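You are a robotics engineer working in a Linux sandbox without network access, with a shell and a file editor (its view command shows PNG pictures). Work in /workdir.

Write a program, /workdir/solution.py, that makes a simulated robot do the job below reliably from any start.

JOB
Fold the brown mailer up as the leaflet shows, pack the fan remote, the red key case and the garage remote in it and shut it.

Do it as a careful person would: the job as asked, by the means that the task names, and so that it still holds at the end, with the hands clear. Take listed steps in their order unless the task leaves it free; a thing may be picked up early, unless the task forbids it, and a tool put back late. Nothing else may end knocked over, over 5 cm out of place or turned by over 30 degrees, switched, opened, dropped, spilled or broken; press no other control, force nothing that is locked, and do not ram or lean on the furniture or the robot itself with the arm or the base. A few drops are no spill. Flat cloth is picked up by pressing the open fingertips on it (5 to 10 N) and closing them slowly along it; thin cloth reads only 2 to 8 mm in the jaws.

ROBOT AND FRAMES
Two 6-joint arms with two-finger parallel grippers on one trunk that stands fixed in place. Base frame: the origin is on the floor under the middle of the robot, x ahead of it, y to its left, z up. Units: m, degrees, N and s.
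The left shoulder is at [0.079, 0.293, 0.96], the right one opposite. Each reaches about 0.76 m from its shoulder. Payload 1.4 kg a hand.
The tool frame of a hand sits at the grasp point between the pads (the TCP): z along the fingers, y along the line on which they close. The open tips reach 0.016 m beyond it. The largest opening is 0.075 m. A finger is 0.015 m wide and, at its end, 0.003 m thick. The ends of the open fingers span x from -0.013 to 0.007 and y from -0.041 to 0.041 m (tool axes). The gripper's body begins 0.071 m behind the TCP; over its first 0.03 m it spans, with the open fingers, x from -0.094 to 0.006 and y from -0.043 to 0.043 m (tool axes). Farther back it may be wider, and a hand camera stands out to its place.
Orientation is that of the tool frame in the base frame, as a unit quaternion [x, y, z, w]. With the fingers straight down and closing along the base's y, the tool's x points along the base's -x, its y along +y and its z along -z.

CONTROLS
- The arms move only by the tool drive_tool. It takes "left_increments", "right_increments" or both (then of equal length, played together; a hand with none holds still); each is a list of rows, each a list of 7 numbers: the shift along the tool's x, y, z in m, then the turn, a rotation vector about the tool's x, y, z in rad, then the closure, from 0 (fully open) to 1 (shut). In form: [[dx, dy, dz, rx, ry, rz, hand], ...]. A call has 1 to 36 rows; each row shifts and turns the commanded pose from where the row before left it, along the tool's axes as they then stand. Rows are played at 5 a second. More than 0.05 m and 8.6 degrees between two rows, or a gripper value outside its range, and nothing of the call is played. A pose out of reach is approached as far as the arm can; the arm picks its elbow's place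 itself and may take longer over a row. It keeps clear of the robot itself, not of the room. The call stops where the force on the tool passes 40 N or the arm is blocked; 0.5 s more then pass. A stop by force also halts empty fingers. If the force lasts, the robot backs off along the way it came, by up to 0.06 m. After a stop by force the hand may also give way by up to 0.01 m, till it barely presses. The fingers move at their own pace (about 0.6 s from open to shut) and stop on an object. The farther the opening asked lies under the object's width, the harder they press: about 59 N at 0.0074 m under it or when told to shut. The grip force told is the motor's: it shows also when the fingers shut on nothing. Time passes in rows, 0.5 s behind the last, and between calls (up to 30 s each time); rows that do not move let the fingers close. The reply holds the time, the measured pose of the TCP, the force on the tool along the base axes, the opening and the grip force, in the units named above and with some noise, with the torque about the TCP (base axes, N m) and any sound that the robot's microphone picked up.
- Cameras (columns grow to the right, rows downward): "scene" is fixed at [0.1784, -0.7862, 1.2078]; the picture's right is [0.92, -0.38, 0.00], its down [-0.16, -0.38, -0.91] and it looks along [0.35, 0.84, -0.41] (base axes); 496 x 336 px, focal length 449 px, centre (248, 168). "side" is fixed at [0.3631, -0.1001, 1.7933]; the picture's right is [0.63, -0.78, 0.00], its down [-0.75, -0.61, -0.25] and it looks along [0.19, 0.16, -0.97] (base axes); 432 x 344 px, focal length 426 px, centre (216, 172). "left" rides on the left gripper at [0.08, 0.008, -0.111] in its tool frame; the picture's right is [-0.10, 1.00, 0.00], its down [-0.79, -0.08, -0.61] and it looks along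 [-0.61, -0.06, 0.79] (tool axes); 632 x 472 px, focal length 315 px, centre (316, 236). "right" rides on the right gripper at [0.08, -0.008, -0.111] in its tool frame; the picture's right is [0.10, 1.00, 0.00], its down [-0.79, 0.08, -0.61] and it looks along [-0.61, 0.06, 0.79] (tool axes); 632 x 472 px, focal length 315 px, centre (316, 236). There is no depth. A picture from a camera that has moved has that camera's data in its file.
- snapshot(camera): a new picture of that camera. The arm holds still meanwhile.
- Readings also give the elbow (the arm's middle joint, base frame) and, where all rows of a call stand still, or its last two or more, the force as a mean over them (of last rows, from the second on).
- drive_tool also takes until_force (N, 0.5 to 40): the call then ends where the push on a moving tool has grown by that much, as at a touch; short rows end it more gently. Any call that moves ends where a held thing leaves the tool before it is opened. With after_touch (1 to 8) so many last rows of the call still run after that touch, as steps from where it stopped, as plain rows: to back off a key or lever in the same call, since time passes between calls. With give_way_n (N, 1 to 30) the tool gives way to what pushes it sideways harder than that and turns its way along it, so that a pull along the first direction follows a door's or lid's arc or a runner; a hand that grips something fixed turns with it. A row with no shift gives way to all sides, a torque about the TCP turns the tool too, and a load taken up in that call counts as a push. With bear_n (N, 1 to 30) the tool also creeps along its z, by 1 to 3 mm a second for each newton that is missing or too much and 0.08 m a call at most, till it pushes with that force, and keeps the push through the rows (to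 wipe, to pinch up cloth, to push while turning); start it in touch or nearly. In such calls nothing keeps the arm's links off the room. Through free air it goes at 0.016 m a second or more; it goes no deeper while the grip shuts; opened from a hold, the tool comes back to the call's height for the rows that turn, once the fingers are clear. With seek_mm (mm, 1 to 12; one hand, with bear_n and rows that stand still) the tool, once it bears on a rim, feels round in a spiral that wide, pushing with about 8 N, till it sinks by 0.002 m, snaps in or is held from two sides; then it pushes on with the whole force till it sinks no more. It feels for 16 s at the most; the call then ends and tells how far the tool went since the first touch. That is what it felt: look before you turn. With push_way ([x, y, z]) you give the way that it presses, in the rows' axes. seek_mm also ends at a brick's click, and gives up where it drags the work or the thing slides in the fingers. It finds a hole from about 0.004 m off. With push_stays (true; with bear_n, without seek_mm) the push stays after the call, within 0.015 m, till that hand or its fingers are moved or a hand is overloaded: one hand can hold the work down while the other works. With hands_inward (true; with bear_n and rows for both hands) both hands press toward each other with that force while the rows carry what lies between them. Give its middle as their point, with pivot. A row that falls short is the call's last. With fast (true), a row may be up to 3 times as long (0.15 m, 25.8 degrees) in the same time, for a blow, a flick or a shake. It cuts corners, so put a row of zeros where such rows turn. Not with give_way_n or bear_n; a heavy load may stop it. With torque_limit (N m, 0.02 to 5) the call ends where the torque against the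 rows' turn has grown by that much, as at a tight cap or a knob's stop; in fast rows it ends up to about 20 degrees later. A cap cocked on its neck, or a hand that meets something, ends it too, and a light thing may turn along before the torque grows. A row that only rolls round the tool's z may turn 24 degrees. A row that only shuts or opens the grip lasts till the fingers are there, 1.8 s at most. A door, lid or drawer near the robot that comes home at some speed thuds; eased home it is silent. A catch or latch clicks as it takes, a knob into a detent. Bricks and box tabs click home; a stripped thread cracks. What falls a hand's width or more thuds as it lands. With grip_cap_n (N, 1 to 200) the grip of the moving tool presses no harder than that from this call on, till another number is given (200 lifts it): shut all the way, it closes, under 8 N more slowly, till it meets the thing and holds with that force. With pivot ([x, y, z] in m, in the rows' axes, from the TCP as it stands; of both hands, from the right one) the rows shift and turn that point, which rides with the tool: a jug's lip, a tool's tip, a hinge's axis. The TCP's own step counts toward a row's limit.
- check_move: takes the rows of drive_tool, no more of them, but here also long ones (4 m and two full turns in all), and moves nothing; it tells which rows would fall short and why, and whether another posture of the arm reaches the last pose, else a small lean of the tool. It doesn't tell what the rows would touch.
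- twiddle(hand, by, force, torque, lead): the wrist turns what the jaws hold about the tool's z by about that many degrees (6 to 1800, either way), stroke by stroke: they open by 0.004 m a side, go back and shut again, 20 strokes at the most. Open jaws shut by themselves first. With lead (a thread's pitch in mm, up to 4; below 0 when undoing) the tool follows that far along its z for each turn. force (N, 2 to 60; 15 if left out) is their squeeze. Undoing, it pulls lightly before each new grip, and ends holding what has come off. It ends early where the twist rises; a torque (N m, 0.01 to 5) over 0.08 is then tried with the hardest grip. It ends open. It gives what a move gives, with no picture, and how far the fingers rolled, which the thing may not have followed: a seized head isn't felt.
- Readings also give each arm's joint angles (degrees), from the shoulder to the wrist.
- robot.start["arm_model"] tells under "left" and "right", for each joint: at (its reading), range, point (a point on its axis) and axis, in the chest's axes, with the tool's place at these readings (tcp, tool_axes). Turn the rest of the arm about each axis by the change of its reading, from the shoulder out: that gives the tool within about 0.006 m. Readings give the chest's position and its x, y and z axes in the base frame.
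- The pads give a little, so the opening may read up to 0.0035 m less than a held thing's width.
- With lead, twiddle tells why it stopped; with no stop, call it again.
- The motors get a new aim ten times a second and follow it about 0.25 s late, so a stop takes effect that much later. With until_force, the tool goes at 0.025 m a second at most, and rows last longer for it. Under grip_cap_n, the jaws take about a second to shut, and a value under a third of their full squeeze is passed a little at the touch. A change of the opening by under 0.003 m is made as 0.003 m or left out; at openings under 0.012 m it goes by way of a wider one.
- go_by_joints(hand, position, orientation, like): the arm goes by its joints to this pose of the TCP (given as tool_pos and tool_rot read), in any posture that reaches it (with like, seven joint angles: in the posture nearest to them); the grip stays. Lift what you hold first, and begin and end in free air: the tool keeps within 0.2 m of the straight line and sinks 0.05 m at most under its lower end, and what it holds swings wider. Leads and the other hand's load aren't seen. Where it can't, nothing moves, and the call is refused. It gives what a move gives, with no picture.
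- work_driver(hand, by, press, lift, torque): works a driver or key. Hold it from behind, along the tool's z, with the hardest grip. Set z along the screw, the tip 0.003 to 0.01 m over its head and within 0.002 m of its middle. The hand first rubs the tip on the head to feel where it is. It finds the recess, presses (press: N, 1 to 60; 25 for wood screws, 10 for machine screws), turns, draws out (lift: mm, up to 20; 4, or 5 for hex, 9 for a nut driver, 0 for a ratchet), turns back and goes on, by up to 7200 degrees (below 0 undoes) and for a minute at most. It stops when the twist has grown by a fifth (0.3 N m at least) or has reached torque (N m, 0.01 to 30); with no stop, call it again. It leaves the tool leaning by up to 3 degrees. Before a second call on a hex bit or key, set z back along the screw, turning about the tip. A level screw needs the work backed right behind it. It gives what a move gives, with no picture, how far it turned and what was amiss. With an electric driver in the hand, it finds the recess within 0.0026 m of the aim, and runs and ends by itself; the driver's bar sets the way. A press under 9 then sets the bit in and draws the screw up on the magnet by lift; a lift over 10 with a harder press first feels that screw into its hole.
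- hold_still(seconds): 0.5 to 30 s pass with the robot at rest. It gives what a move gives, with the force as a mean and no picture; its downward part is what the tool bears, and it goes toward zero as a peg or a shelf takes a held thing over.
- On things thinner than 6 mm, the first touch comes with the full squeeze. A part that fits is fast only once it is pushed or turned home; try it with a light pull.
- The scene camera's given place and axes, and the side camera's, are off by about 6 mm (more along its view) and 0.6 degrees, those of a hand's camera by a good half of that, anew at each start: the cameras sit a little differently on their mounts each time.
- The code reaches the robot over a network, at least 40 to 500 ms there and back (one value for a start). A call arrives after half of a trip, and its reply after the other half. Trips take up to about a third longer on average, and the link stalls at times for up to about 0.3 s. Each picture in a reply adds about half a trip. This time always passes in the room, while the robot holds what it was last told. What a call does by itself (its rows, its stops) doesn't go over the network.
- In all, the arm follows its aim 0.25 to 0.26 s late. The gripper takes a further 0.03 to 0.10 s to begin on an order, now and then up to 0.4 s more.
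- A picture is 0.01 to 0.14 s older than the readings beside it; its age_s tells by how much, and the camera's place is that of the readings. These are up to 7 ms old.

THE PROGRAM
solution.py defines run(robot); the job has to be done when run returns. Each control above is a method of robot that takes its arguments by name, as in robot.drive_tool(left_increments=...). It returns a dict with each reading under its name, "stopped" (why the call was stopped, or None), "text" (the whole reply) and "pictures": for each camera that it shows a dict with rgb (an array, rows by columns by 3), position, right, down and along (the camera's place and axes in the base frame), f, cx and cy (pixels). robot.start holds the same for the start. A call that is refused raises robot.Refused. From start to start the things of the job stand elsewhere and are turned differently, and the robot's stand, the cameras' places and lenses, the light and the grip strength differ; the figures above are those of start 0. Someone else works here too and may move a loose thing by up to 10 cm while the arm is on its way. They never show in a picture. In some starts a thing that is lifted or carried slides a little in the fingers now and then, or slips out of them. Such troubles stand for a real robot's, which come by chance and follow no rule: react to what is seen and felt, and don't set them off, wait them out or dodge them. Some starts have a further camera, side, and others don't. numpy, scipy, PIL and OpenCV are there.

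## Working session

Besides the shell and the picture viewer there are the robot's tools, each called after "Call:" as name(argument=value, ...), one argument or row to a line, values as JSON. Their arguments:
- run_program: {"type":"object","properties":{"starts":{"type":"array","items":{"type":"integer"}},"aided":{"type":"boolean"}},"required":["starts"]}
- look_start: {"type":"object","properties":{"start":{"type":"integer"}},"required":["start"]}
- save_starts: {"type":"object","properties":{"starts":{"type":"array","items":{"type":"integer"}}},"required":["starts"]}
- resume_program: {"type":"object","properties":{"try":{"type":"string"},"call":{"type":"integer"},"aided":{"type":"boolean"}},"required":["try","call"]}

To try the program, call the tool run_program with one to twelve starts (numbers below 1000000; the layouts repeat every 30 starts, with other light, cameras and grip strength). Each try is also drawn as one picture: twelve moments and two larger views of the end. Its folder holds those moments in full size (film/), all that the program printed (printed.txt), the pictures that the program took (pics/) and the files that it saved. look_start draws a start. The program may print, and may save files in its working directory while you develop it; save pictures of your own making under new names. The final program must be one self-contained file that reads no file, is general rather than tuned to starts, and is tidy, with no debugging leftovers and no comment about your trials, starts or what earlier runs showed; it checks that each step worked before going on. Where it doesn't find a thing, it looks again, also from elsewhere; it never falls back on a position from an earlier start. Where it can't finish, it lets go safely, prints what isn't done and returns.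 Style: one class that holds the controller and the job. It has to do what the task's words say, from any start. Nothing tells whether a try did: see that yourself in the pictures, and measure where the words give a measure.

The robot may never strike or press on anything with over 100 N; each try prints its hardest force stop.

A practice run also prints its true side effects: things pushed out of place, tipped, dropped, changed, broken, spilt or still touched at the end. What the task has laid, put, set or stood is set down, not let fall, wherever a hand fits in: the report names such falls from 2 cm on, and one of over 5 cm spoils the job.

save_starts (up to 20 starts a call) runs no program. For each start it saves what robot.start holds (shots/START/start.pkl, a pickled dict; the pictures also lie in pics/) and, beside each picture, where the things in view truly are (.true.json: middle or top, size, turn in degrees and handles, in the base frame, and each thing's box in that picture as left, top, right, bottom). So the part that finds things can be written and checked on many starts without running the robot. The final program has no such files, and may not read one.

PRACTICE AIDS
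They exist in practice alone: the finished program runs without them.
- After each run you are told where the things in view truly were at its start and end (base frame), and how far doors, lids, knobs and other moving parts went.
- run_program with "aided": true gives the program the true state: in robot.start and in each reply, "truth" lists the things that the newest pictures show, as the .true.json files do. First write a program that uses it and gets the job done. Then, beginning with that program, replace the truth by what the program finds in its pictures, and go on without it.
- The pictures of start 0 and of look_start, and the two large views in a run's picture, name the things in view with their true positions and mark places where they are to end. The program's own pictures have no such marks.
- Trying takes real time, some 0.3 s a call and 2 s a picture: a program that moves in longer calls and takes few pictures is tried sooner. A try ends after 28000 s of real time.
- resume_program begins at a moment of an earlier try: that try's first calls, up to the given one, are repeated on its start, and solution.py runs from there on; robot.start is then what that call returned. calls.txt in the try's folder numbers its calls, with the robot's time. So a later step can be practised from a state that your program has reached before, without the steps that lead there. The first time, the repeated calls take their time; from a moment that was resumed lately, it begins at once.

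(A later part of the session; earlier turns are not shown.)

```bash
cd /workdir; cat job.py
```

```text
from core import *

UP = np.array([0.0, 0.0, 1.0])
CARRIAGE = np.array([5.0, 0.0, -62.0])


def raised(aim, by):
    return aim._replace(pose=frame(position=by * UP) @ aim.pose, force=np.zeros(3))


def backed(aim, by):
    return aim._replace(pose=aim.pose @ frame(position=(0, 0, -by)), force=np.zeros(3))


class Job(Core):
    def wait(self, seconds):
        self.reading = self.robot.hold_still(seconds=seconds)

    def park(self, side):
        self.move({side: self.at((-70, side * 230, 170), facing(-30 * side, 20), OPEN)})

    def hold_floor(self, side, x=0.0, y=25.0, hand=facing(0, 30), press=20.0, width=50.0):
        self.move({side: [self.at((x, side * y, z), hand, width) for z in (130, 15)]}, grip_cap_n=200)
        self.move({side: [self.at((x, side * y, 1), hand, width), self.at((x, side * y, 2), hand, width, -press * UP)]}, step=6)

    def withdraw(self, side, by=90.0):
        self.move({side: [raised(self.aim[side], 0), raised(self.aim[side], by)]})

    def pinch_up(self, side, hand, crease, outward, length, angle, end, ahead=18):
        """Take a panel between its crease and its edge and tip it up about the crease."""
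        crease, outward = np.array([*crease, 0.0]), np.array([*outward, 0.0])
        axis, finger, press = np.cross(outward, UP), -np.sign(hand[:, 1] @ outward), 15.0
        tilt = max(-2.5, angle - ahead)
        span = length * np.cos(np.radians(angle - tilt))
        wide = OPEN if tilt < 0 else span + 11

        def inner(inside, height, tilt, width, force=0.0):
            return self.at(crease - inside * outward + height * UP, turn(axis, tilt) @ hand, width, -force * UP, finger)

        def landed(width, height, force=0.0):
            aim = inner(9 - (wide - width) / 2 if tilt < 0 else 5, height + 2, tilt, width, force)
            return aim._replace(point=aim.point - [0, finger * 14 * (tilt < 0), 0])

        self.move({side: [raised(backed(landed(wide, 7), 30), 35), backed(landed(wide, 7), 30)]}, grip_cap_n=200)
        self.move({side: landed(wide, 7)}, step=12)
        self.settle(side)
        self.move({side: [landed(wide, -1), landed(wide, 0.5, press)]}, step=4)
        self.move({side: [landed(width, 0.5, press) for width in (*np.linspace(wide, span, 4)[1:], span, span)]})
        self.move({side: [landed(span, 0.5, press)._replace(width=span - 18)] * 4}, grip_cap_n=11)
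        width = self.read_width(side)
        inside = (crease - self.where(side, inner(0, 0, tilt, width).point)) @ outward
        self.note(f'w {width:.1f} inside {inside:.1f}')
        self.move({side: [inner(inside, 2, t, width, press)._replace(width=span - 18) for t in (tilt, end)]}, swing=3)
        self.wait(3)
        self.note(f'w {self.read_width(side):.1f}', look=True)
        opened = min(OPEN, width + 14)
        self.move({side: [inner(inside, 2, end, width, press * 0.7)._replace(width=opened)] * 3}, grip_cap_n=200)
        self.move({side: inner(inside, 2, end, width)._replace(width=opened)})
        self.move({side: [backed(self.aim[side], 35), raised(backed(self.aim[side], 35), 35)]})

    def hooked(self, panel, angles, edge, hand, width, finger, force, slope=0.0, depth=13.0):
        """A finger under a panel's edge or, once the panel has passed it, its tip on the panel's outer face."""
        pose = folded({**self.angles, **angles})[panel]
        normal, way = pose[:3, 2], hand @ rx(slope) @ UP
        outward = pose[:3, :3] @ np.cross(UP, PANELS[panel][2])
        passed = max(0.0, way @ normal)
        way = way - passed * (normal + outward)
        tip = apply(pose, (*edge, CARD / 2)) - CARD * normal + depth * way / np.linalg.norm(way)
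        return self.at(tip, hand, width, force * normal, finger)

    def raise_front(self):
        def aim(angle, force=0.0):
            hand = ry(-np.interp(angle, [70, 110], [20, 0])) @ facing(90, 30)
            return self.hooked('front', {'front': angle}, (-122, -66), hand, OPEN, 1, force)

        start = aim(self.angles['front'])
        start = start._replace(pose=frame(position=self.box[:3, :3] @ (-15, 0, 0)) @ start.pose)
        self.move({RIGHT: [raised(start, 60), start]})
        self.hold_floor(LEFT, 10, 35, facing(-90, 35))
        angles = np.linspace(self.angles['front'], 114, 16)
        self.move({RIGHT: [aim(angle, angle / 20) for angle in angles]}, step=12)
        self.wait(6)
        self.note('front', look=True)
        self.move({RIGHT: [aim(angle, max(0, angle - 70) / 8) for angle in np.linspace(114, 50, 8)]}, step=12)
        self.withdraw(RIGHT)

    def paddle(self, angle, force=0.0, out=76.0, under=3.0):
        """The right hand's shut fingers under the lid, close to its crease, with the back wall at `angle`."""
        pose, share = folded({'back': angle})['lid'], np.clip((angle - 24) / 86, 0, 1)
        hand = facing(10 + 70 * share, 70 - 4 * share, 84 + 4 * share)
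        return self.at(apply(pose, (138, -out, -under)), hand, 0, force * pose[:3, 2], point=TIP)

    def raise_back(self):
        aim, start = self.paddle, self.angles['back']
        self.move({RIGHT: [raised(aim(start, 0, 175, 12), 90), aim(start, 0, 175, 12)]})
        self.hold_floor(LEFT, -32, 45, facing(0, 40), 24)
        self.move({RIGHT: [aim(start, 0, 76, 12)] + [aim(angle, angle / 32) for angle in np.linspace(start, 116, 14)]}, step=14)
        self.wait(7)
        self.note('back', look=True)
        self.move({RIGHT: [aim(angle, max(0, angle - 65) / 16) for angle in np.linspace(110, 50, 7)] + [aim(50, 0, 175, 6)]})
        self.withdraw(RIGHT, 60)

    def fold_ear(self, side, wall, end=155.0):
        """Push an ear round with the shut fingers."""
        ear, way = (wall + ' ear', side), 1 if wall == 'back' else -1

        def aim(angle, force=0.0, out=128.0):
            pose = folded({wall: self.angles[wall], ear: angle})[ear]
            return self.at(apply(pose, (way * 87, side * out, -4)), facing(-90 * side, 52), 0, force * pose[:3, 2], point=TIP)

        start = self.at((way * 112, side * 128, 26), facing(-90 * side, 52), point=TIP)
        self.move({side: [raised(backed(start, 60), 50), backed(start, 60), start]})
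        self.move({side: [aim(angle, angle / 60) for angle in np.linspace(0, end, 11)]}, step=12)
        self.wait(5)
        self.note(f'ear', look=True)
        self.move({side: [aim(130, 1.2), aim(105, 0.4), aim(80), backed(aim(80), 60)]})

    def raise_side(self, side, hold=True):
        hand = rx(-48 * side) @ facing(0, 20)

        def aim(out, height, push=0.0):
            return self.at((0, side * out, height), hand, 0, (0, -side * push, 0.4 * push), -side)

        self.move({side: [aim(238, 110), aim(238, 10)]})
        if hold:
            self.hold_floor(-side)
        self.settle(side)
        self.move({side: [aim(216, 10), aim(204, 24, 1), aim(186, 36, 1)]}, step=8)
        self.note('lifted', look=True)
        self.move({side: [aim(160, 42, 1.5), aim(135, 45, 2)]}, step=10)
        self.note('lifted', look=True)
        self.move({side: [aim(110, 47, 3), aim(88, 47, 4)]}, step=10)
        self.wait(5)
        self.note('pushed', look=True)
        self.move({side: [aim(105, 47, 1), aim(135, 45), backed(aim(135, 45), 40)]})

    def rolled(self, side, total, force=(0, 0)):
        """The jaws astride a side wall whose inner wall has been turned by `total` from flat."""
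        bend = (total - 90) / 2
        pose = folded({('outer', side): 90, ('top', side): bend, ('inner', side): bend})['inner', side]
        tip = apply(pose, (0, side * 205, -1.5))
        lean = np.interp(total, [120, 150, 180, 210, 240, 270], [55, 50, 30, 15, 5, 0])
        width = (94.7 - side * tip[1]) / np.cos(np.radians(lean)) - 1.5 if total >= 150 else 62
        return self.at(tip, rx(-lean * side) @ facing(0, 25), width, (0, -side * force[0], -force[1]), -side)

    def brace(self):
        """Stand the front and back walls upright and leave the left hand holding both by their left ears.

        It grips the back ear and lays its fingers down on the front ear, while the right hand holds the front wall.
        """
        def wall(angle, width=0.0, press=0.0):
            tip = apply(folded({'front': angle})['front'], (-95, -42, CARD / 2))
            return self.at(tip, ry(angle - 90) @ facing(90, 27), width, -press * UP, point=TIP)

        def ear(angle, bend, width=0.0, press=0.0):
            name = 'back ear', LEFT
            move = folded({'back': angle, name: bend})[name] @ inverse(folded({'back': 88, name: 90})[name])
            aim = self.at(apply(move, (33, 90, 34)), move[:3, :3] @ facing(0, 55), width, -press * UP, point=TIP)
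            return aim._replace(point=np.array([5.0, 0.0, -28.0]))

        front, back, bend = self.angles['front'], self.angles['back'], self.angles['back ear', LEFT]
        starts = {LEFT: ear(back, bend, 30), RIGHT: wall(front, 30)}
        self.move({side: [raised(backed(aim, 45), 50), backed(aim, 45)] for side, aim in starts.items()}, grip_cap_n=200)
        self.move(starts, step=10)
        for side in SIDES:
            self.settle(side)
        self.move({side: [aim._replace(width=0)] * 6 for side, aim in starts.items()}, grip_cap_n=25)
        self.note(f'grips {self.read_width(1):.1f} {self.read_width(-1):.1f}', look=True)
        self.move({RIGHT: [wall(front + t * (91 - front), 0, 4 + 6 * t) for t in np.linspace(0, 1, 8)]}, step=6, swing=4)
        self.note('front', look=True)
        self.move({LEFT: [ear(back + t * (88 - back), bend + t * (90 - bend), 0, 2 * t) for t in np.linspace(0, 1, 8)]}, step=6, swing=4)
        self.note('back', look=True)
        self.move({LEFT: ear(89, 90, 0, 16)})
        self.note('pressed', look=True)
        self.move({RIGHT: [wall(91), wall(91, 30), wall(91, 30), backed(wall(91, 30), 50)]})

    def roll(self, side):
        """Roll an inner wall over its ears, squeeze it upright and press its top till the tabs click."""
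        def astride(height, width, force=0.0, tilt=48):
            aim = self.at((38, side * 89.5, height), facing(0, tilt), width, point=TIP)
            return aim._replace(point=CARRIAGE, force=-force * UP)

        start = self.rolled(side, 120)
        face = apply(folded(self.angles)['inner', side], (0, side * 205, -16))
        outside = self.at(face, start.pose[:3, :3].T.dot(self.box[:3, :3]).T, start.width, finger=-side)
        self.move({side: [raised(backed(outside, 30), 20), outside]}, grip_cap_n=15)
        self.move({side: start}, step=12)
        self.note('120', look=True)
        self.move({side: [self.rolled(side, total, (1.5, 2)) for total in np.linspace(120, 180, 7)]}, step=8, swing=5)
        self.note('180', look=True)
        self.move({side: [self.rolled(side, total, (1.5, 2)) for total in np.linspace(180, 265, 10)]}, step=8, swing=5)
        self.note('265', look=True)
        def upright(lean=0.0, width=0.0, press=0.0, height=24.0):
            return self.at((0, side * 89.7, height), rx(-lean * side) @ facing(0, 25), width, -press * UP, point=TIP)

        def heard(tag):
            self.note(f'{tag} {self.read_width(side):.1f} {self.reading[HAND[side]+"_grasp_force"]}', look=True)
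            self.tell(side)
            return 'click' in self.reading['text']

        self.move({side: upright(-10, 40)._replace(width=self.aim[side].width + 12)}, swing=4)
        self.move({side: [upright(-10, 0, 3)] * 10}, grip_cap_n=45)
        if heard('squeezed'):
            return True
        self.move({side: [upright(-5, 0), upright(-3, 13), upright(0, 13), astride(30, 13)]}, swing=5)
        self.move({side: [astride(28, 0)] * 6}, grip_cap_n=7)
        if heard('tilted'):
            return True
        for press in (12, 19, 26):
            self.move({side: [astride(20, 0, press)] * 3}, step=4)
            if heard(f'press {press}'):
                self.move({side: [astride(20, 0, 18)] * 4}, step=4)
                return True
        return False

    def unbrace(self):
        aim = self.aim[LEFT]
        opened = raised(aim, 1)._replace(width=24)
        self.move({LEFT: [raised(aim, 0), opened, opened, raised(backed(opened, 20), 15), raised(backed(opened, 40), 70)]}, step=12)

    def pick(self, side, item, heading, tilt=30.0):
        """item: its pose in the box frame; heading: along its length."""
        def aim(width, height=5.0):
            return self.at((*item[:2], height), facing(heading, tilt), width)

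        self.move({side: [raised(backed(aim(68), 40), 90), backed(aim(68), 40)]}, grip_cap_n=200)
        self.move({side: aim(68)}, step=10)
        self.settle(side)
        self.move({side: [aim(0)] * 6}, grip_cap_n=25)
        self.note(f'grip {self.read_width(side):.1f}')
        self.move({side: raised(aim(0), 100)})
        self.note(f'lifted {self.read_width(side):.1f} {self.reading[HAND[side]+"_force"]}')

    def place(self, side, y, tilt=30.0):
        lean = np.clip(y / 5, -10, 10)
        width = self.read_width(side)

        def aim(height, width=0.0, press=0.0):
            return self.at((4, y, CARD + 5 + height + abs(lean) / 3), rx(lean) @ facing(0, tilt), width, -press * UP)

        self.move({side: [self.at((-10, side * 215, 105), facing(0, tilt)), aim(95), aim(25)]})
        self.settle(side)
        self.move({side: [aim(0), aim(0, 0, 3)]}, step=5)
        self.note('down', look=True)
        self.move({side: [aim(0, width + 7)] * 3})
        self.move({side: [backed(aim(0, width + 7), 25), raised(backed(aim(0, width + 7), 40), 70)]}, step=10)

    def hold_wall(self, side):
        def aim(height, width, press=0.0):
            return self.at((-15, side * 89.7, height), facing(0, 52), width, -press * UP, point=TIP)

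        self.move({side: [self.at((-30, side * 170, 130), facing(0, 52), 40, point=TIP), aim(100, 40)]}, grip_cap_n=200)
        self.move({side: aim(46, 40)}, step=12)
        self.settle(side)
        self.move({side: [aim(46, 0)] * 6 + [aim(46, 0, 10)]}, grip_cap_n=35)

    def let_go(self, side):
        aim = raised(self.aim[side], 0)
        self.move({side: [aim] + [aim._replace(width=34)] * 3 + [raised(aim._replace(width=34), 55)]}, step=12)
        self.move({side: self.at((-30, side * 200, 130), facing(0, 45), 40, point=TIP)})

    def bend_flap(self, side, end=90.0):
        def aim(angle, width=0.0):
            move = folded({'back': 90, 'lid': -angle / 6, 'flap': angle})['flap'] @ inverse(folded({'back': 90})['flap'])
            return self.at(apply(move, (59, side * 40, 207)), move[:3, :3] @ facing(-90 * side, 40), width, point=TIP)

        start = aim(self.angles['flap'], 50)
        self.move({side: [backed(start, 70)]}, grip_cap_n=200)
        self.move({side: start}, step=12)
        self.move({side: [start._replace(width=0)] * 6}, grip_cap_n=25)
        self.note(f'grip {self.read_width(side):.1f}', look=True)
        self.move({side: [aim(angle) for angle in np.linspace(self.angles['flap'], end, 12)]}, swing=5)
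        self.wait(6)
        self.note('bent', look=True)
        self.move({side: [aim(70), aim(54), aim(54, 30), aim(54, 30), backed(aim(54, 30), 60)]}, swing=5)

    def crease_flap(self, side, end=143.0):
        hand = facing(-90 * side, 35)

        def aim(angle, force=0.0, off=0.0):
            pose = folded({'back': 90, 'flap': angle})['flap']
            tip = apply(pose, (236.5 + 36, side * 25, -1.5 - off))
            return self.at(tip, hand, min(OPEN, 60 - tip[0] + np.interp(angle, [70, 110], [20, 0])), force * pose[:3, 2], -side)

        start = self.angles['flap']
        self.move({side: [raised(aim(start, 0, 12), 30), aim(start, 0, 12)]}, grip_cap_n=20)
        for a, b in ((start, 100), (100, end)):
            self.move({side: [aim(angle, 4) for angle in np.linspace(a, b, 5)]}, step=6)
            self.note(f'flap {b} {self.read_width(side):.1f} {self.reading[HAND[side]+"_grasp_force"]}', look=True)
        self.wait(6)
        self.note('creased', look=True)
        self.move({side: [aim(115, 1.5), aim(95), aim(85, 0, 8), raised(aim(85, 0, 8), 50)]})

    def crease_wing(self, side, end=152.0):
        name = 'wing', side

        def aim(angle, force=0.0, off=0.0):
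            give = force * np.interp(angle, [0, 30, 60, 100], [3, 7, 6, 0])
            pose = folded({'back': 90, name: angle})[name]
            reach = np.interp(angle, [60, 120], [40, 34])
            tip = apply(pose, (122 + 55, side * (82 + reach), -2.5 - off)) - (give, 0, 0)
            hand = facing(-90 * side, np.interp(angle, [0, 100], [56, 69]))
            return self.at(tip, hand, min(60, 60 - tip[0] + np.interp(angle, [60, 110], [30, 0])), force * pose[:3, 2], -side)

        start = self.angles[name]
        self.move({side: [backed(aim(start, 0, 16), 50), aim(start, 0, 16)]}, grip_cap_n=20)
        for a, b in ((start, 45), (45, 70), (70, 100), (100, end)):
            self.move({side: [aim(angle, 2) for angle in np.linspace(a, b, 5)]}, step=8)
            self.note(f'wing {b} {self.read_width(side):.1f} {self.reading[HAND[side]+"_grasp_force"]}', look=True)
        self.wait(6)
        self.note('creased', look=True)
        self.move({side: [aim(125, 1), aim(105), aim(85, 0, 8), backed(aim(85, 0, 8), 70)]})

    def shut_lid(self, side):
        def inward(lid):
            return folded({'back': 90, 'lid': lid})['lid'][:3, 2]

        def steer(lid, push=0.0, flap=116.0, off=0.0, loose=0.0):
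            poses, pitch = folded({'back': 90, 'lid': lid, 'flap': flap}), ry(-0.55 * lid)
            tip = apply(poses['flap'], (236.5 + 28, side * 10, -1.5 - off))
            width = (apply(poses['lid'], (200, 0, 0)) - tip) @ inward(lid) / (pitch[:, 0] @ inward(lid)) - 1.5
            force = push * inward(lid) - (not off) * poses['lid'][:3, 0]
            return self.at(tip, pitch @ facing(-90 * side, 35), width + loose, force, -side)

        def press(lid, force):
            pose = folded({'back': 90, 'lid': lid})['lid']
            return self.at(apply(pose, (216, side * 10, 0)), facing(-90 * side, 35), 50, force * inward(lid), side)

        start = steer(0, 0, self.angles['flap'], 12, 16)
        self.move({side: [raised(start, 40), start]}, grip_cap_n=20)
        self.move({side: steer(0)}, step=5)
        self.note('pinched', look=True)
        push, lid = 0.0, 0
        for goal in (12, 24, 36, 48, 58, 66, 72, 72):
            self.move({side: [steer(angle, push + (angle - lid) / 30) for angle in np.linspace(lid, goal, 4)[1:]]}, step=7)
            behind, missing = self.lag(side, inward(goal))
            push, lid = push + (goal - lid) / 30 + 0.8 * missing, goal
            self.note(f'lid {goal} behind {behind:.1f} push {push:.1f} w {self.read_width(side):.1f} {self.reading[HAND[side]+"_grasp_force"]}', look=True)
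        self.move({side: press(73, push)}, step=7)
        self.note('turned', look=True)
        self.move({side: [press(lid, push + 1) for lid in (80, 85, 90)]}, step=5)
        self.note('down', look=True)
        for force in (10, 17, 25):
            if 'click' in self.reading['text']:
                break
            self.move({side: [press(90, force)] * 3})
            self.note(f'press {force}', look=True)
            self.tell(side)
        self.wait(6)
        self.withdraw(side)
```

```bash
cd /workdir; cat steps.py; cat bench.py
```

```text
"the experiment's stages (truth-aided)"
from bench import *
from job import *
def fake(d,**k):
    if d.dry: d.angles.update(k.get('a'))
def back(d):
    d.raise_back();fake(d,a={'back':61,('wing',-1):15});d.withdraw(1);d.look('back');d.mark('back')
    return d.angles['back']>55
def front(d):
    d.move({1:d.at((-30,200,150),facing(-30,20),50)})
    for i in range(4):
        a=d.angles['front'];lean,end=(0,30) if a<5 else (25,40)
        d.pinch_up(-1,facing(90,lean),(-59,-50),(-1,0),63,a,end);fake(d,a={'front':22});d.look('rel')
        if d.angles['front']>=14: break
    else: return
    d.raise_front();fake(d,a={'front':66});d.withdraw(1);d.look('front');d.mark('front')
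    return d.angles['front']>55
def ears(d,s):
    d.move({s:d.at((-30,s*220,130),facing(-60*s,40),0)})
    d.hold_floor(-s)
    for w in ('front','back'):
        d.fold_ear(s,w);fake(d,a={(w+' ear',s):80});d.look(w+' ear')
    d.withdraw(-s,120);d.mark(f'ears{s}')
    return min(d.angles['front ear',s],d.angles['back ear',s])>55
def side(d,s):
    d.move({-s:[raised(d.aim[-s],max(0,150-d.where(-s)[2])),d.at((-30,-s*190,170),facing(0,20),50)]})
    for i in range(4):
        a=d.angles['inner',s]+d.angles['top',s];end=37
        d.pinch_up(s,facing(0,20),(-6,s*163.2),(0,s),60,a,end);fake(d,a={('inner',s):22});d.look('rel')
        if d.angles['inner',s]+d.angles['top',s]>=14: break
    else: return
    d.raise_side(s);fake(d,a={('outer',s):50,('inner',s):25});d.withdraw(-s,120);d.look('side');d.mark(f'side{s}')
    return d.angles['outer',s]>35
def brace(d):
    d.move({-1:[raised(d.aim[-1],110)],1:d.at((30,110,150),facing(0,15),30)})
    d.brace();d.tell(1);fake(d,a={'front':90,'back':90})
    d.move({-1:[raised(d.aim[-1],60),d.at((-20,-210,170),rx(40)@facing(0,25),50)]});d.look('free')
    d.mark('braced');return min(d.angles['front'],d.angles['back'])>82
def left(d):
    s=1
    for i in range(3):
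        a=d.angles['inner',s]+d.angles['top',s]
        if a>=14: break
        d.pinch_up(s,facing(0,23),(-12,s*163.2),(0,s),60,a,37);fake(d,a={('inner',s):22});d.look('rel')
    d.raise_side(s,False);fake(d,a={('outer',s):58,('inner',s):22});d.look('side');d.mark('side1')
    return d.angles['outer',s]>35
def pack(d):
    for name,s,y in (('red key case',-1,-49),('fan remote',1,50),('garage remote',1,0)):
        t=d.truth[name];p=apply(inverse(d.box),1000*np.array(t['centre']));yaw=np.degrees(np.arctan2(d.box[1,0],d.box[0,0]))
        c=1000*np.array(t['centre']);rad=np.degrees(np.arctan2(c[1]-s*300,c[0]-60))-15*s
        h=(t['yaw']+90-rad+90)%180-90+rad-yaw
        print(name,p,h)
        d.pick(s,p,h);d.place(s,y);d.move({s:d.at((-70,s*230,170),facing(-30*s,20),OPEN)});d.look('placed')
        if not d.dry: t=d.truth[name];print('   ->',apply(inverse(d.box),1000*np.array(t['centre'])),t['yaw'],t['tilt'])
    d.mark('packed')
"development wrapper: truth, logs, checkpoints, offline dry runs"
import pickle,json,glob,os,sys
from core import *
np.set_printoptions(precision=1,suppress=True,linewidth=170)
OFF={3:{1:[0.51,-0.31,1.04,-2.05,0.21,0.42,-1.6,0.3,3.2,0.96,-0.52],-1:[-0.88,-0.58,0.9,3.96,-1.88,1.69,18.6,-0.2,-0.6,-0.83,0.03]},
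     8:{1:[0.15,-0.02,0.53,1.26,0.92,1.82,6.2,-2.2,0.2,0.72,-0.58],-1:[0.35,-1.02,1.47,-1.47,1.46,-1.88,0,4.4,-0.9,-0.45,-0.29]}}
NAMES={'front wall':'front','back wall':'back','lid':'lid','tuck flap':'flap'}
for s_,n_ in HAND.items():
    for a_,b_ in (('front ear','front ear'),('back ear','back ear'),('outer wall','outer'),('wall top','top'),('inner wall','inner'),('lid wing','wing')): NAMES[f'{n_} {a_}']=(b_,s_)
def short(k): return {'front':'FW','back':'BW','lid':'LID','flap':'TF'}[k] if isinstance(k,str) else 'LR'[k[1]<0]+{'front ear':'FE','back ear':'BE','outer':'O','top':'T','inner':'I','wing':'W'}[k[0]]
def showang(a): return ' '.join(f'{short(k)}{a[k]:.0f}' for k in PANELS if k in a and abs(a[k])>0.7)
def spheres(c,side,q,width):
    T,P,A=c.forward(side,q);w=width/2
    S=[(P[2]+(P[3]-P[2])*t,22,'fore') for t in np.linspace(0,0.9,8)]+[(P[3],53,'w1'),(P[4]+A[4]*side*28,37,'w2')]
    L=[((-44,0,z),27,'roll') for z in np.linspace(-210,-100,5)]+[((x,y,-80),9,'plate') for x in np.linspace(-85.5,-2.5,5) for y in np.linspace(-41,41,5)]
    for s in(-1,1): L+=[((-3,s*w,5),8,'tip'),((-36,s*(w+17),-45),11,'fing')]
    L+=[((90,8*side,-112),16,'cam'),((30,8*side,-115),8,'boom')]
    S+=[(apply(T,p),r,n) for p,r,n in L]
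    return np.array([s[0] for s in S]),np.array([s[1] for s in S]),[s[2] for s in S]
def hand_points(side,width):
    P=[];N=[]
    for f in(-1,1):
        for t in np.linspace(0.15,1,10):
            for u in np.linspace(0,1,5):
                for v in(0,1): P.append([4-u*(12+67*t),f*(width/2+v*(3+23*t)),16-76*t]);N.append(f'fing{f:+d}')
    for x in np.linspace(-94,6,8):
        for y in np.linspace(-43,43,7):
            for z in(-71,-100): P.append([x,y,z]);N.append('plate')
    for z in np.linspace(-100,-200,6):
        for a in np.arange(0,6.28,0.7): P.append([-44+29*np.cos(a),29*np.sin(a),z]);N.append('motor')
    for x in np.linspace(6,80,8): P.append([x,8*side,-115]);N.append('boom')
    for d in np.r_[np.eye(3),-np.eye(3)]: P.append(np.array([88,8*side,-114])+12*d);N.append('cam')
    return np.array(P),N
def panel_gap(P,angles):
    "distance of points (box frame) to each panel"
    out={}
    for k,T in folded(angles).items():
        X=apply(inverse(T),P);poly=np.array(PANELS[k][3],float);a=poly;b=np.roll(poly,-1,0);e=b-a
        d=X[:,None,:2]-a;t=np.clip((d*e).sum(2)/(e*e).sum(1),0,1);dist=np.linalg.norm(d-t[...,None]*e,axis=2).min(1)
        ins=(((a[:,1]>X[:,None,1])!=(b[:,1]>X[:,None,1]))&(d[...,0]<e[:,0]*d[...,1]/np.where(e[:,1]==0,1e-9,e[:,1]))).sum(1)%2==1
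        out[k]=np.hypot(np.where(ins,0,dist),X[:,2]-1.5)-1.5
    return out
class Counter:
    def __init__(s,robot,n=0): s.r=robot;s.n=n;s.start=robot.start;s.Refused=getattr(robot,'Refused',RuntimeError)
    def __getattr__(s,k):
        f=getattr(s.r,k)
        def g(**a):
            s.n+=1;r=f(**a)
            if r.get('stopped'): print('  STOP',s.n,r['stopped'])
            for l in r.get('text','').split('\n'):
                if 'sound' in l or 'heard' in l or 'out of reach' in l: print('  !',s.n,l[:200])
            return r
        return g
class Bench:
    dry=False
    def begin(s,robot,start,resume=None):
        s.log=[];s.worst={};s.truth={}
        if resume:
            run,tag=resume;st=pickle.load(open(glob.glob(f'/workdir/runs/{run:03d}_*/mark_{tag}.pkl')[0],'rb'));n=st.pop('calls');st.pop('dry',0);st.pop('settle',0);s.__dict__.update(st);s.robot=Counter(robot,n)
            if s.dry: robot.T={h:s.command[h].copy() for h in SIDES}
            return
        s.base_init(Counter(robot))
        if start in OFF:
            for h in SIDES:
                o=OFF[start][h];p=s.chain[h]['points'][0];s.offset[h]=np.radians(o[:6]);s.mount[h]=frame(position=p+o[6:9])@frame(spin(np.radians(o[9:]+[0])))@frame(position=-p);s.take_over(h)
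            s.peek('start')
    def mark(s,tag):
        if s.dry: print('== mark',tag);return
        st={k:v for k,v in s.__dict__.items() if k not in('robot','log')};st['calls']=s.robot.n
        pickle.dump(st,open(f'mark_{tag}.pkl','wb'));print('== mark',tag,'call',s.robot.n)
    def peek(s,tag='',cams=('side',),use=True):
        if s.dry:
            if tag!='start': print('  --',tag,showang(s.angles))
            return
        a={};m=None
        for c in cams:
            r=s.robot.snapshot(camera=c);tr={t['name']:t for t in r.get('truth') or []};s.truth.update(tr)
            s.log.append(dict(tag=tag,cam=c,pic=r['pictures'][c],r={k:v for k,v in s.reading.items() if k not in('pictures','text')},truth=r.get('truth'),call=s.robot.n))
            a.update({NAMES[k[13:]]:t['now'] for k,t in tr.items() if 'now' in t and k[13:] in NAMES});m=tr.get('brown mailer',m)
        if use:
            s.angles.update(a)
            if m: s.box=frame(rz(m['yaw']+90),[m['centre'][0]*1000,m['centre'][1]*1000,TABLE])
        print('  [%d]'%(len(s.log)-1),tag,'t',s.reading['t'],showang(a),'|',m and (m['centre'],m['yaw']+90,m['tilt']))
    def note(s,text,look=False):
        print('   ',text,end='' if look else '\n')
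        if look: s.peek('',('side','scene'))
    def look(s,tag=''): s.peek(tag)
    def tell(s,h,tag=''):
        if s.dry: return
        a=s.aim[h];Rm=s.box[:3,:3].T;T=s.true_pose(h)
        print('  ',tag,HAND[h][0],'tip',s.where(h),'err',Rm@(apply(T,a.point)-apply(a.pose,a.point)),np.degrees(Rm@rotvec(T[:3,:3]@a.pose[:3,:3].T)),'F',Rm@s.reading[HAND[h]+'_force'],'w',round(s.read_width(h),1),s.reading[HAND[h]+'_grasp_force'])
    def low(s,key,v,what):
        if key not in s.worst or v<s.worst[key][0]: s.worst[key]=(v,what)
    def note_miss(s,h,q,miss):
        if miss>2: s.low('UNREACH',-miss,(HAND[h],np.degrees(q).round()))
        lim=s.chain[h]['range'];m=np.degrees(np.minimum(q-lim[:,0],lim[:,1]-q))
        if m.min()<4: s.low('LIMIT',m.min(),(HAND[h],int(m.argmin())))
    def note_step(s):
        S={h:spheres(s,h,s.joints[h],s.aim[h].width) for h in SIDES};(p,r,n),(p2,r2,n2)=S[1],S[-1]
        D=np.linalg.norm(p[:,None]-p2,axis=2)-r[:,None]-r2;i,j=np.unravel_index(D.argmin(),D.shape)
        if D.min()<15: s.low('HANDS',D.min(),(n[i],n2[j]))
        for h,(p,r,n) in S.items():
            d=np.linalg.norm(np.maximum(np.abs(p-[-40,0,827.5])-[200,433,27.5],0),axis=1)-r
            if d.min()<15: s.low('PLATFORM',d.min(),(HAND[h],n[d.argmin()]))
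            if s.dry:
                P,N=hand_points(h,s.aim[h].width);P=apply(inverse(s.box)@s.aim[h].pose,P);z=np.where([k[0]=='f' for k in N],99,P[:,2])
                if z.min()<10: s.low('TABLE',z.min(),(HAND[h],N[z.argmin()]))
                for k,d in panel_gap(P,s.angles).items():
                    if d.min()<3: s.low(f'touch {HAND[h][0]} '+('floor' if k=='floor' else short(k)),d.min(),N[d.argmin()])
    def drive(s,rows,**kw):
        if s.worst: print('  WARN',s.robot.n+1,'; '.join(f'{k} {v[0]:.0f} {v[1]}' for k,v in s.worst.items()));s.worst={}
        return super().drive(rows,**kw)
    def save(s):
        if not s.dry: pickle.dump(s.log,open('log.pkl','wb'))
class Fake:
    "offline stand-in: goes exactly where it is told"
    def __init__(s,start=3):
        s.start=pickle.load(open(f'/workdir/shots/{start}/start.pkl','rb'));s.r=dict(s.start,stopped=None,text='')
        s.T={h:frame(Rotation.from_quat(s.r[HAND[h]+'_tool_rot']).as_matrix(),1000*np.array(s.r[HAND[h]+'_tool_pos'])) for h in SIDES}
    def drive_tool(s,**k):
        for h,n in HAND.items():
            for row in k.get(n+'_increments',[]):
                assert np.linalg.norm(row[:3])<0.05 and np.linalg.norm(row[3:6])<np.radians(8.6),row
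                s.T[h]=s.T[h]@frame(spin(row[3:6]),1000*np.array(row[:3]));s.r[n+'_grip_width']=0.075*(1-row[6]) if k.get('grip_cap_n',200)>100 else s.r[n+'_grip_width']
            s.r[n+'_tool_pos']=s.T[h][:3,3]/1000;s.r[n+'_tool_rot']=Rotation.from_matrix(s.T[h][:3,:3]).as_quat()
        return dict(s.r)
    def hold_still(s,**k): return dict(s.r)
def make(Job,robot,start=3,resume=None,dry=False):
    class B(Bench,Job):
        def __init__(s): pass
        def base_init(s,r): Job.__init__(s,r)
    b=B();b.dry=dry
    b.begin(robot,start,resume)
    if dry: b.settle=lambda *a,**k:None;b.true_pose=lambda h,j=None:b.aim[h].pose
    if dry and not resume: b.box=frame(position=(400,0,TABLE))
    return b
def go(d,paths,**k):
    if not d.move(paths,**k): raise Unfinished('stop')
```

```bash
cd /workdir; cat solution.py; cat chk.py top.py zoom.py mont.py; ls shots/3 shots/3/pics; cat shots/3/pics/*side*.true.json | head -c 3500
```

```text
import sys; sys.path.insert(0,'/workdir')
from steps import *
def run(robot,dry=False):
    d=make(Job,robot,3,resume=(70,'ready'),dry=dry)
    try: job(d)
    finally: d.save()
def job(d):
    d.shut_lid(-1);d.wait(5);d.peek('end',('side','scene'));d.mark('shut')
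    if d.dry: return
    # what a shortfall does to the commanded pose
    def show(t): print(t,'cmd',d.command[1][:3,3],'read',d.read_pose(1)[:3,3],[ (k,v) for k,v in d.reading.items() if 'reach' in k])
    d.move({1:d.at((50,230,170),facing(0,0),50)});show('a')
    def raw(rows): d.reading=d.robot.drive_tool(left_increments=[[*r,0,0,0,0.3] for r in rows])
    raw([(-0.03,0,0)]*6);show('out 180');print(d.reading['text'][:400])
    raw([(0.03,0,0)]*6);show('back 180')
    d.take_over(1);d.move({1:d.at((50,230,170),facing(0,0),50)});show('a')
    raw([(-0.03,0,0)]*6+[(0.03,0,0)]*6);show('out and back')
    raw([(0,0,0)]*2);show('still')
if __name__=='__main__': run(Fake(),True)
from bench import *
from job import *
def dry(x0=400,y0=0,start=3):
    d=make(Job,Fake(start),start=None,dry=True);d.box=frame(position=(x0,y0,TABLE));return d
SEED={1:np.radians([-30,80,70,-60,0,0.]),-1:np.radians([30,80,70,-60,0,0.])}
def ik(d,h,aim,q=None):
    best=None
    for q0 in ([q] if q is not None else [])+[d.joints[h]]:
        j,m=d.joints_for(h,aim.pose,q0)
        if best is None or m<best[1]: best=(j,m)
        if m<0.5: break
    j,m=best;lim=d.chain[h]['range'];return j,m,np.degrees(np.minimum(j-lim[:,0],lim[:,1]-j))
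def check(d,h,aim,angles,q=None,other=None,show=True,tag=''):
    j,m,mar=ik(d,h,aim,q)
    P,N=hand_points(h,aim.width);P=apply(inverse(d.box)@aim.pose,P);z=np.where([k[0]=='f' for k in N],99,P[:,2])
    S,r,n=spheres(d,h,j,aim.width);Sb=apply(inverse(d.box),S);arm=[i for i,k in enumerate(n) if k in('fore','w1','w2')]
    za=(Sb[arm,2]-r[arm]).min()
    pl=(np.linalg.norm(np.maximum(np.abs(S-[-40,0,827.5])-[200,433,27.5],0),axis=1)-r).min()
    A={**d.angles,**angles};g={k:(v.min(),N[v.argmin()]) for k,v in panel_gap(P,A).items()}
    for k,v in panel_gap(Sb[arm],A).items():
        if (v-r[arm]).min()<g[k][0]: g[k]=((v-r[arm]).min(),'arm')
    hh=99
    if other is not None:
        j2,_,_=ik(d,-h,other);S2,r2,n2=spheres(d,-h,j2,other.width);D=np.linalg.norm(S[:,None]-S2,axis=2)-r[:,None]-r2;hh=D.min()
    if show: print(tag,f'miss {m:.0f} lim {mar.min():.0f}(j{mar.argmin()}) table {z.min():.0f} {N[z.argmin()]} fz {P[:,2].min():.0f} arm {za:.0f} plat {pl:.0f} hands {hh:.0f} |',' '.join(f"{'floor' if k=='floor' else short(k)}:{v[0]:.0f}{v[1]}" for k,v in g.items() if v[0]<8))
    return j,dict(miss=m,lim=mar.min(),table=min(z.min(),za),plat=pl,hands=hh,g=g)
import sys,pickle,cv2,numpy as np
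from mont import mont
def top(p,z=0.745,x=(0.1,0.95),y=(-0.75,0.55),res=0.004):
    X,Y=np.meshgrid(np.arange(x[1],x[0],-res),np.arange(y[1],y[0],-res),indexing='ij')
    P=np.stack([X,Y,0*X+z],-1)-p['position'];d=P@p['along']
    u=(P@p['right']/d*p['f']+p['cx']).astype(np.float32);v=(P@p['down']/d*p['f']+p['cy']).astype(np.float32)
    return cv2.remap(p['rgb'],u,v,cv2.INTER_LINEAR)
if __name__=='__main__':
    idx=eval(sys.argv[1]);cam=sys.argv[2]
    mont([top(pickle.load(open(f'shots/{i}/start.pkl','rb'))['pictures'][cam]) for i in idx],5,'v/a.png',1,list(idx))
import sys,pickle,cv2,glob,numpy as np
from mont import mont
L=pickle.load(open(glob.glob(f'runs/{int(sys.argv[1]):03d}_*')[0]+'/log.pkl','rb'))
idx=eval(sys.argv[2]);cols=int(sys.argv[3]);half=float(sys.argv[4]) if len(sys.argv)>4 else 0.13
off=np.array(eval(sys.argv[5]))/1000 if len(sys.argv)>5 else np.array([0,0,0.05])
ims=[];c=None
for i in idx:
    p=L[i]['pic']
    for t in L[i]['truth'] or []:
        if t['name']=='brown mailer': c=np.array([*t['centre'][:2],0.74])
    X=c+off-np.array(p['position']);d=X@p['along'];u=np.array([X@p['right'],X@p['down']])/d*p['f']+[p['cx'],p['cy']];r=half/d*p['f']
    k=440/(2*r);M=np.array([[k,0,220-k*u[0]],[0,k,180-k*u[1]]])
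    im=cv2.warpAffine(p['rgb'],M,(440,360),flags=cv2.INTER_CUBIC);ims.append((255*(im/255.)**0.65).astype(np.uint8))
mont(ims,cols,'v/a.png',1,idx)
import sys,pickle,numpy as np,cv2
def mont(ims,cols,out,scale=1,labels=None):
    h=max(i.shape[0] for i in ims);w=max(i.shape[1] for i in ims)
    rows=(len(ims)+cols-1)//cols;W=np.zeros((rows*h,cols*w,3),np.uint8)
    for k,i in enumerate(ims):
        i=np.ascontiguousarray(i).copy()
        if labels: cv2.putText(i,str(labels[k]),(4,16),0,0.5,(255,255,0),1,cv2.LINE_AA)
        W[k//cols*h:k//cols*h+i.shape[0],k%cols*w:k%cols*w+i.shape[1]]=i
    if scale!=1: W=cv2.resize(W,None,fx=scale,fy=scale,interpolation=cv2.INTER_CUBIC if scale>1 else cv2.INTER_AREA)
    cv2.imwrite(out,W[:,:,::-1])
if __name__=='__main__':
    import glob
    run=glob.glob(f'runs/{int(sys.argv[1]):03d}_*')[0];L=pickle.load(open(run+'/log.pkl','rb'))
    idx=eval(sys.argv[2],{'N':len(L),'L':L}) if len(sys.argv)>2 else range(len(L));idx=list(idx)
    cols=int(sys.argv[3]) if len(sys.argv)>3 else 3;sc=float(sys.argv[4]) if len(sys.argv)>4 else 1
    ims=[L[i]['pic']['rgb'][::-1,::-1] if L[i]['cam'] in('left','right') else L[i]['pic']['rgb'] for i in idx]
    mont(ims,cols,'v/a.png',sc,[f"{i} {L[i]['cam']} {L[i]['tag']}" for i in idx])
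shots/3:
pics
start.pkl

shots/3/pics:
000_left.json
000_left.png
000_left.true.json
000_right.json
000_right.png
000_right.true.json
000_scene.json
000_scene.png
000_scene.true.json
000_side.json
000_side.png
000_side.true.json
{"time_s": 0.0, "things": [{"name": "brown mailer", "centre": [0.422, -0.046, 0.741], "size": [0.186, 0.118, 0.003], "yaw": -88.0, "tilt": 0, "foot_top_z": [0.74, 0.743], "box": [174, 164, 246, 209]}, {"name": "fan remote", "centre": [0.529, 0.18, 0.748], "size": [0.04, 0.088, 0.017], "yaw": -78.0, "tilt": 0, "foot_top_z": [0.74, 0.757], "box": [286, 209, 310, 246]}, {"name": "brown mailer inside", "top": [0.426, -0.046, 0.743], "size": [0.142, 0.091], "yaw": -88.0}, {"name": "red key case", "centre": [0.342, -0.4, 0.748], "size": [0.042, 0.082, 0.017], "yaw": 69.0, "tilt": 0, "foot_top_z": [0.74, 0.757], "box": [65, 139, 93, 170]}, {"name": "garage remote", "centre": [0.316, 0.246, 0.748], "size": [0.04, 0.072, 0.017], "yaw": 164.0, "tilt": 0, "foot_top_z": [0.74, 0.757], "box": [304, 139, 333, 160]}, {"name": "brown mailer right front ear", "centre": [0.337, -0.165, 0.741], "handles": [[0.342, -0.186, 0.741]], "moves": "turns", "axis": [-1.0, -0.04, 0.0], "pivot": [0.334, -0.139, 0.741], "now": -0.0, "shut_open": [90.0, 0.0], "box": [156, 145, 176, 165]}, {"name": "brown mailer front wall", "centre": [0.332, -0.049, 0.741], "moves": "turns", "axis": [-0.04, 1.0, 0.0], "pivot": [0.363, -0.048, 0.741], "now": 0.0, "shut_open": [90.0, 0.0], "box": [176, 143, 243, 166]}, {"name": "brown mailer left front ear", "centre": [0.328, 0.067, 0.741], "handles": [[0.332, 0.088, 0.741]], "moves": "turns", "axis": [1.0, 0.04, 0.0], "pivot": [0.327, 0.041, 0.741], "now": -0.0, "shut_open": [90.0, 0.0], "box": [242, 143, 263, 163]}, {"name": "brown mailer right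 outer wall", "centre": [0.427, -0.171, 0.741], "moves": "turns", "axis": [-1.0, -0.04, 0.0], "pivot": [0.425, -0.139, 0.741], "now": -0.0, "shut_open": [90.0, 0.0], "box": [150, 165, 175, 210]}, {"name": "brown mailer right wall top", "centre": [0.428, -0.206, 0.741], "moves": "turns", "axis": [-1.0, -0.04, 0.0], "pivot": [0.428, -0.202, 0.741], "now": 0.0, "shut_open": [90.0, 0.0], "box": [147, 167, 151, 208]}, {"name": "brown mailer left wall top", "centre": [0.416, 0.114, 0.741], "moves": "turns", "axis": [1.0, 0.04, 0.0], "pivot": [0.416, 0.11, 0.741], "now": 0.0, "shut_open": [90.0, 0.0], "box": [268, 165, 273, 206]}, {"name": "brown mailer left outer wall", "centre": [0.417, 0.079, 0.741], "moves": "turns", "axis": [1.0, 0.04, 0.0], "pivot": [0.418, 0.047, 0.741], "now": -0.0, "shut_open": [90.0, 0.0], "box": [244, 163, 271, 208]}, {"name": "brown mailer left inner wall", "centre": [0.415, 0.148, 0.741], "handles": [[0.414, 0.171, 0.741]], "moves": "turns", "axis": [1.0, 0.04, 0.0], "pivot": [0.416, 0.117, 0.741], "now": 0.0, "shut_open": [90.0, 0.0], "box": [270, 165, 297, 206]}, {"name": "brown mailer right inner wall", "centre": [0.429, -0.24, 0.741], "handles": [[0.43, -0.263, 0.741]], "moves": "turns", "axis": [-1.0, -0.04, 0.0], "pivot": [0.428, -0.209, 0.741], "now": 0.0, "shut_open": [90.0, 0.0], "box": [123, 167, 149, 208]}, {"name": "brown mailer right back ear", "centre": [0.515, -0.159, 0.741], "handles": [[0.512, -0.179, 0.741]], "moves": "turns", "axis": [-1.0, -0.04, 0.0], "pivot": [0.516, -0.132, 0.741], "now": 0.0, "shut_open": [90.0, 0.0], "box": [154, 210, 176, 232]}, {"name": "brown mailer back wall", "centre": [0.513, -0.042, 0.741], "moves": "turns", "axis": [0.04, -1.0, 0.0], "pivot": [0.481, -0.044, 0.741], "now": -0.0, "shut_open": [90.0,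 0.0], "box": [175, 207, 246, 233]}]}
```

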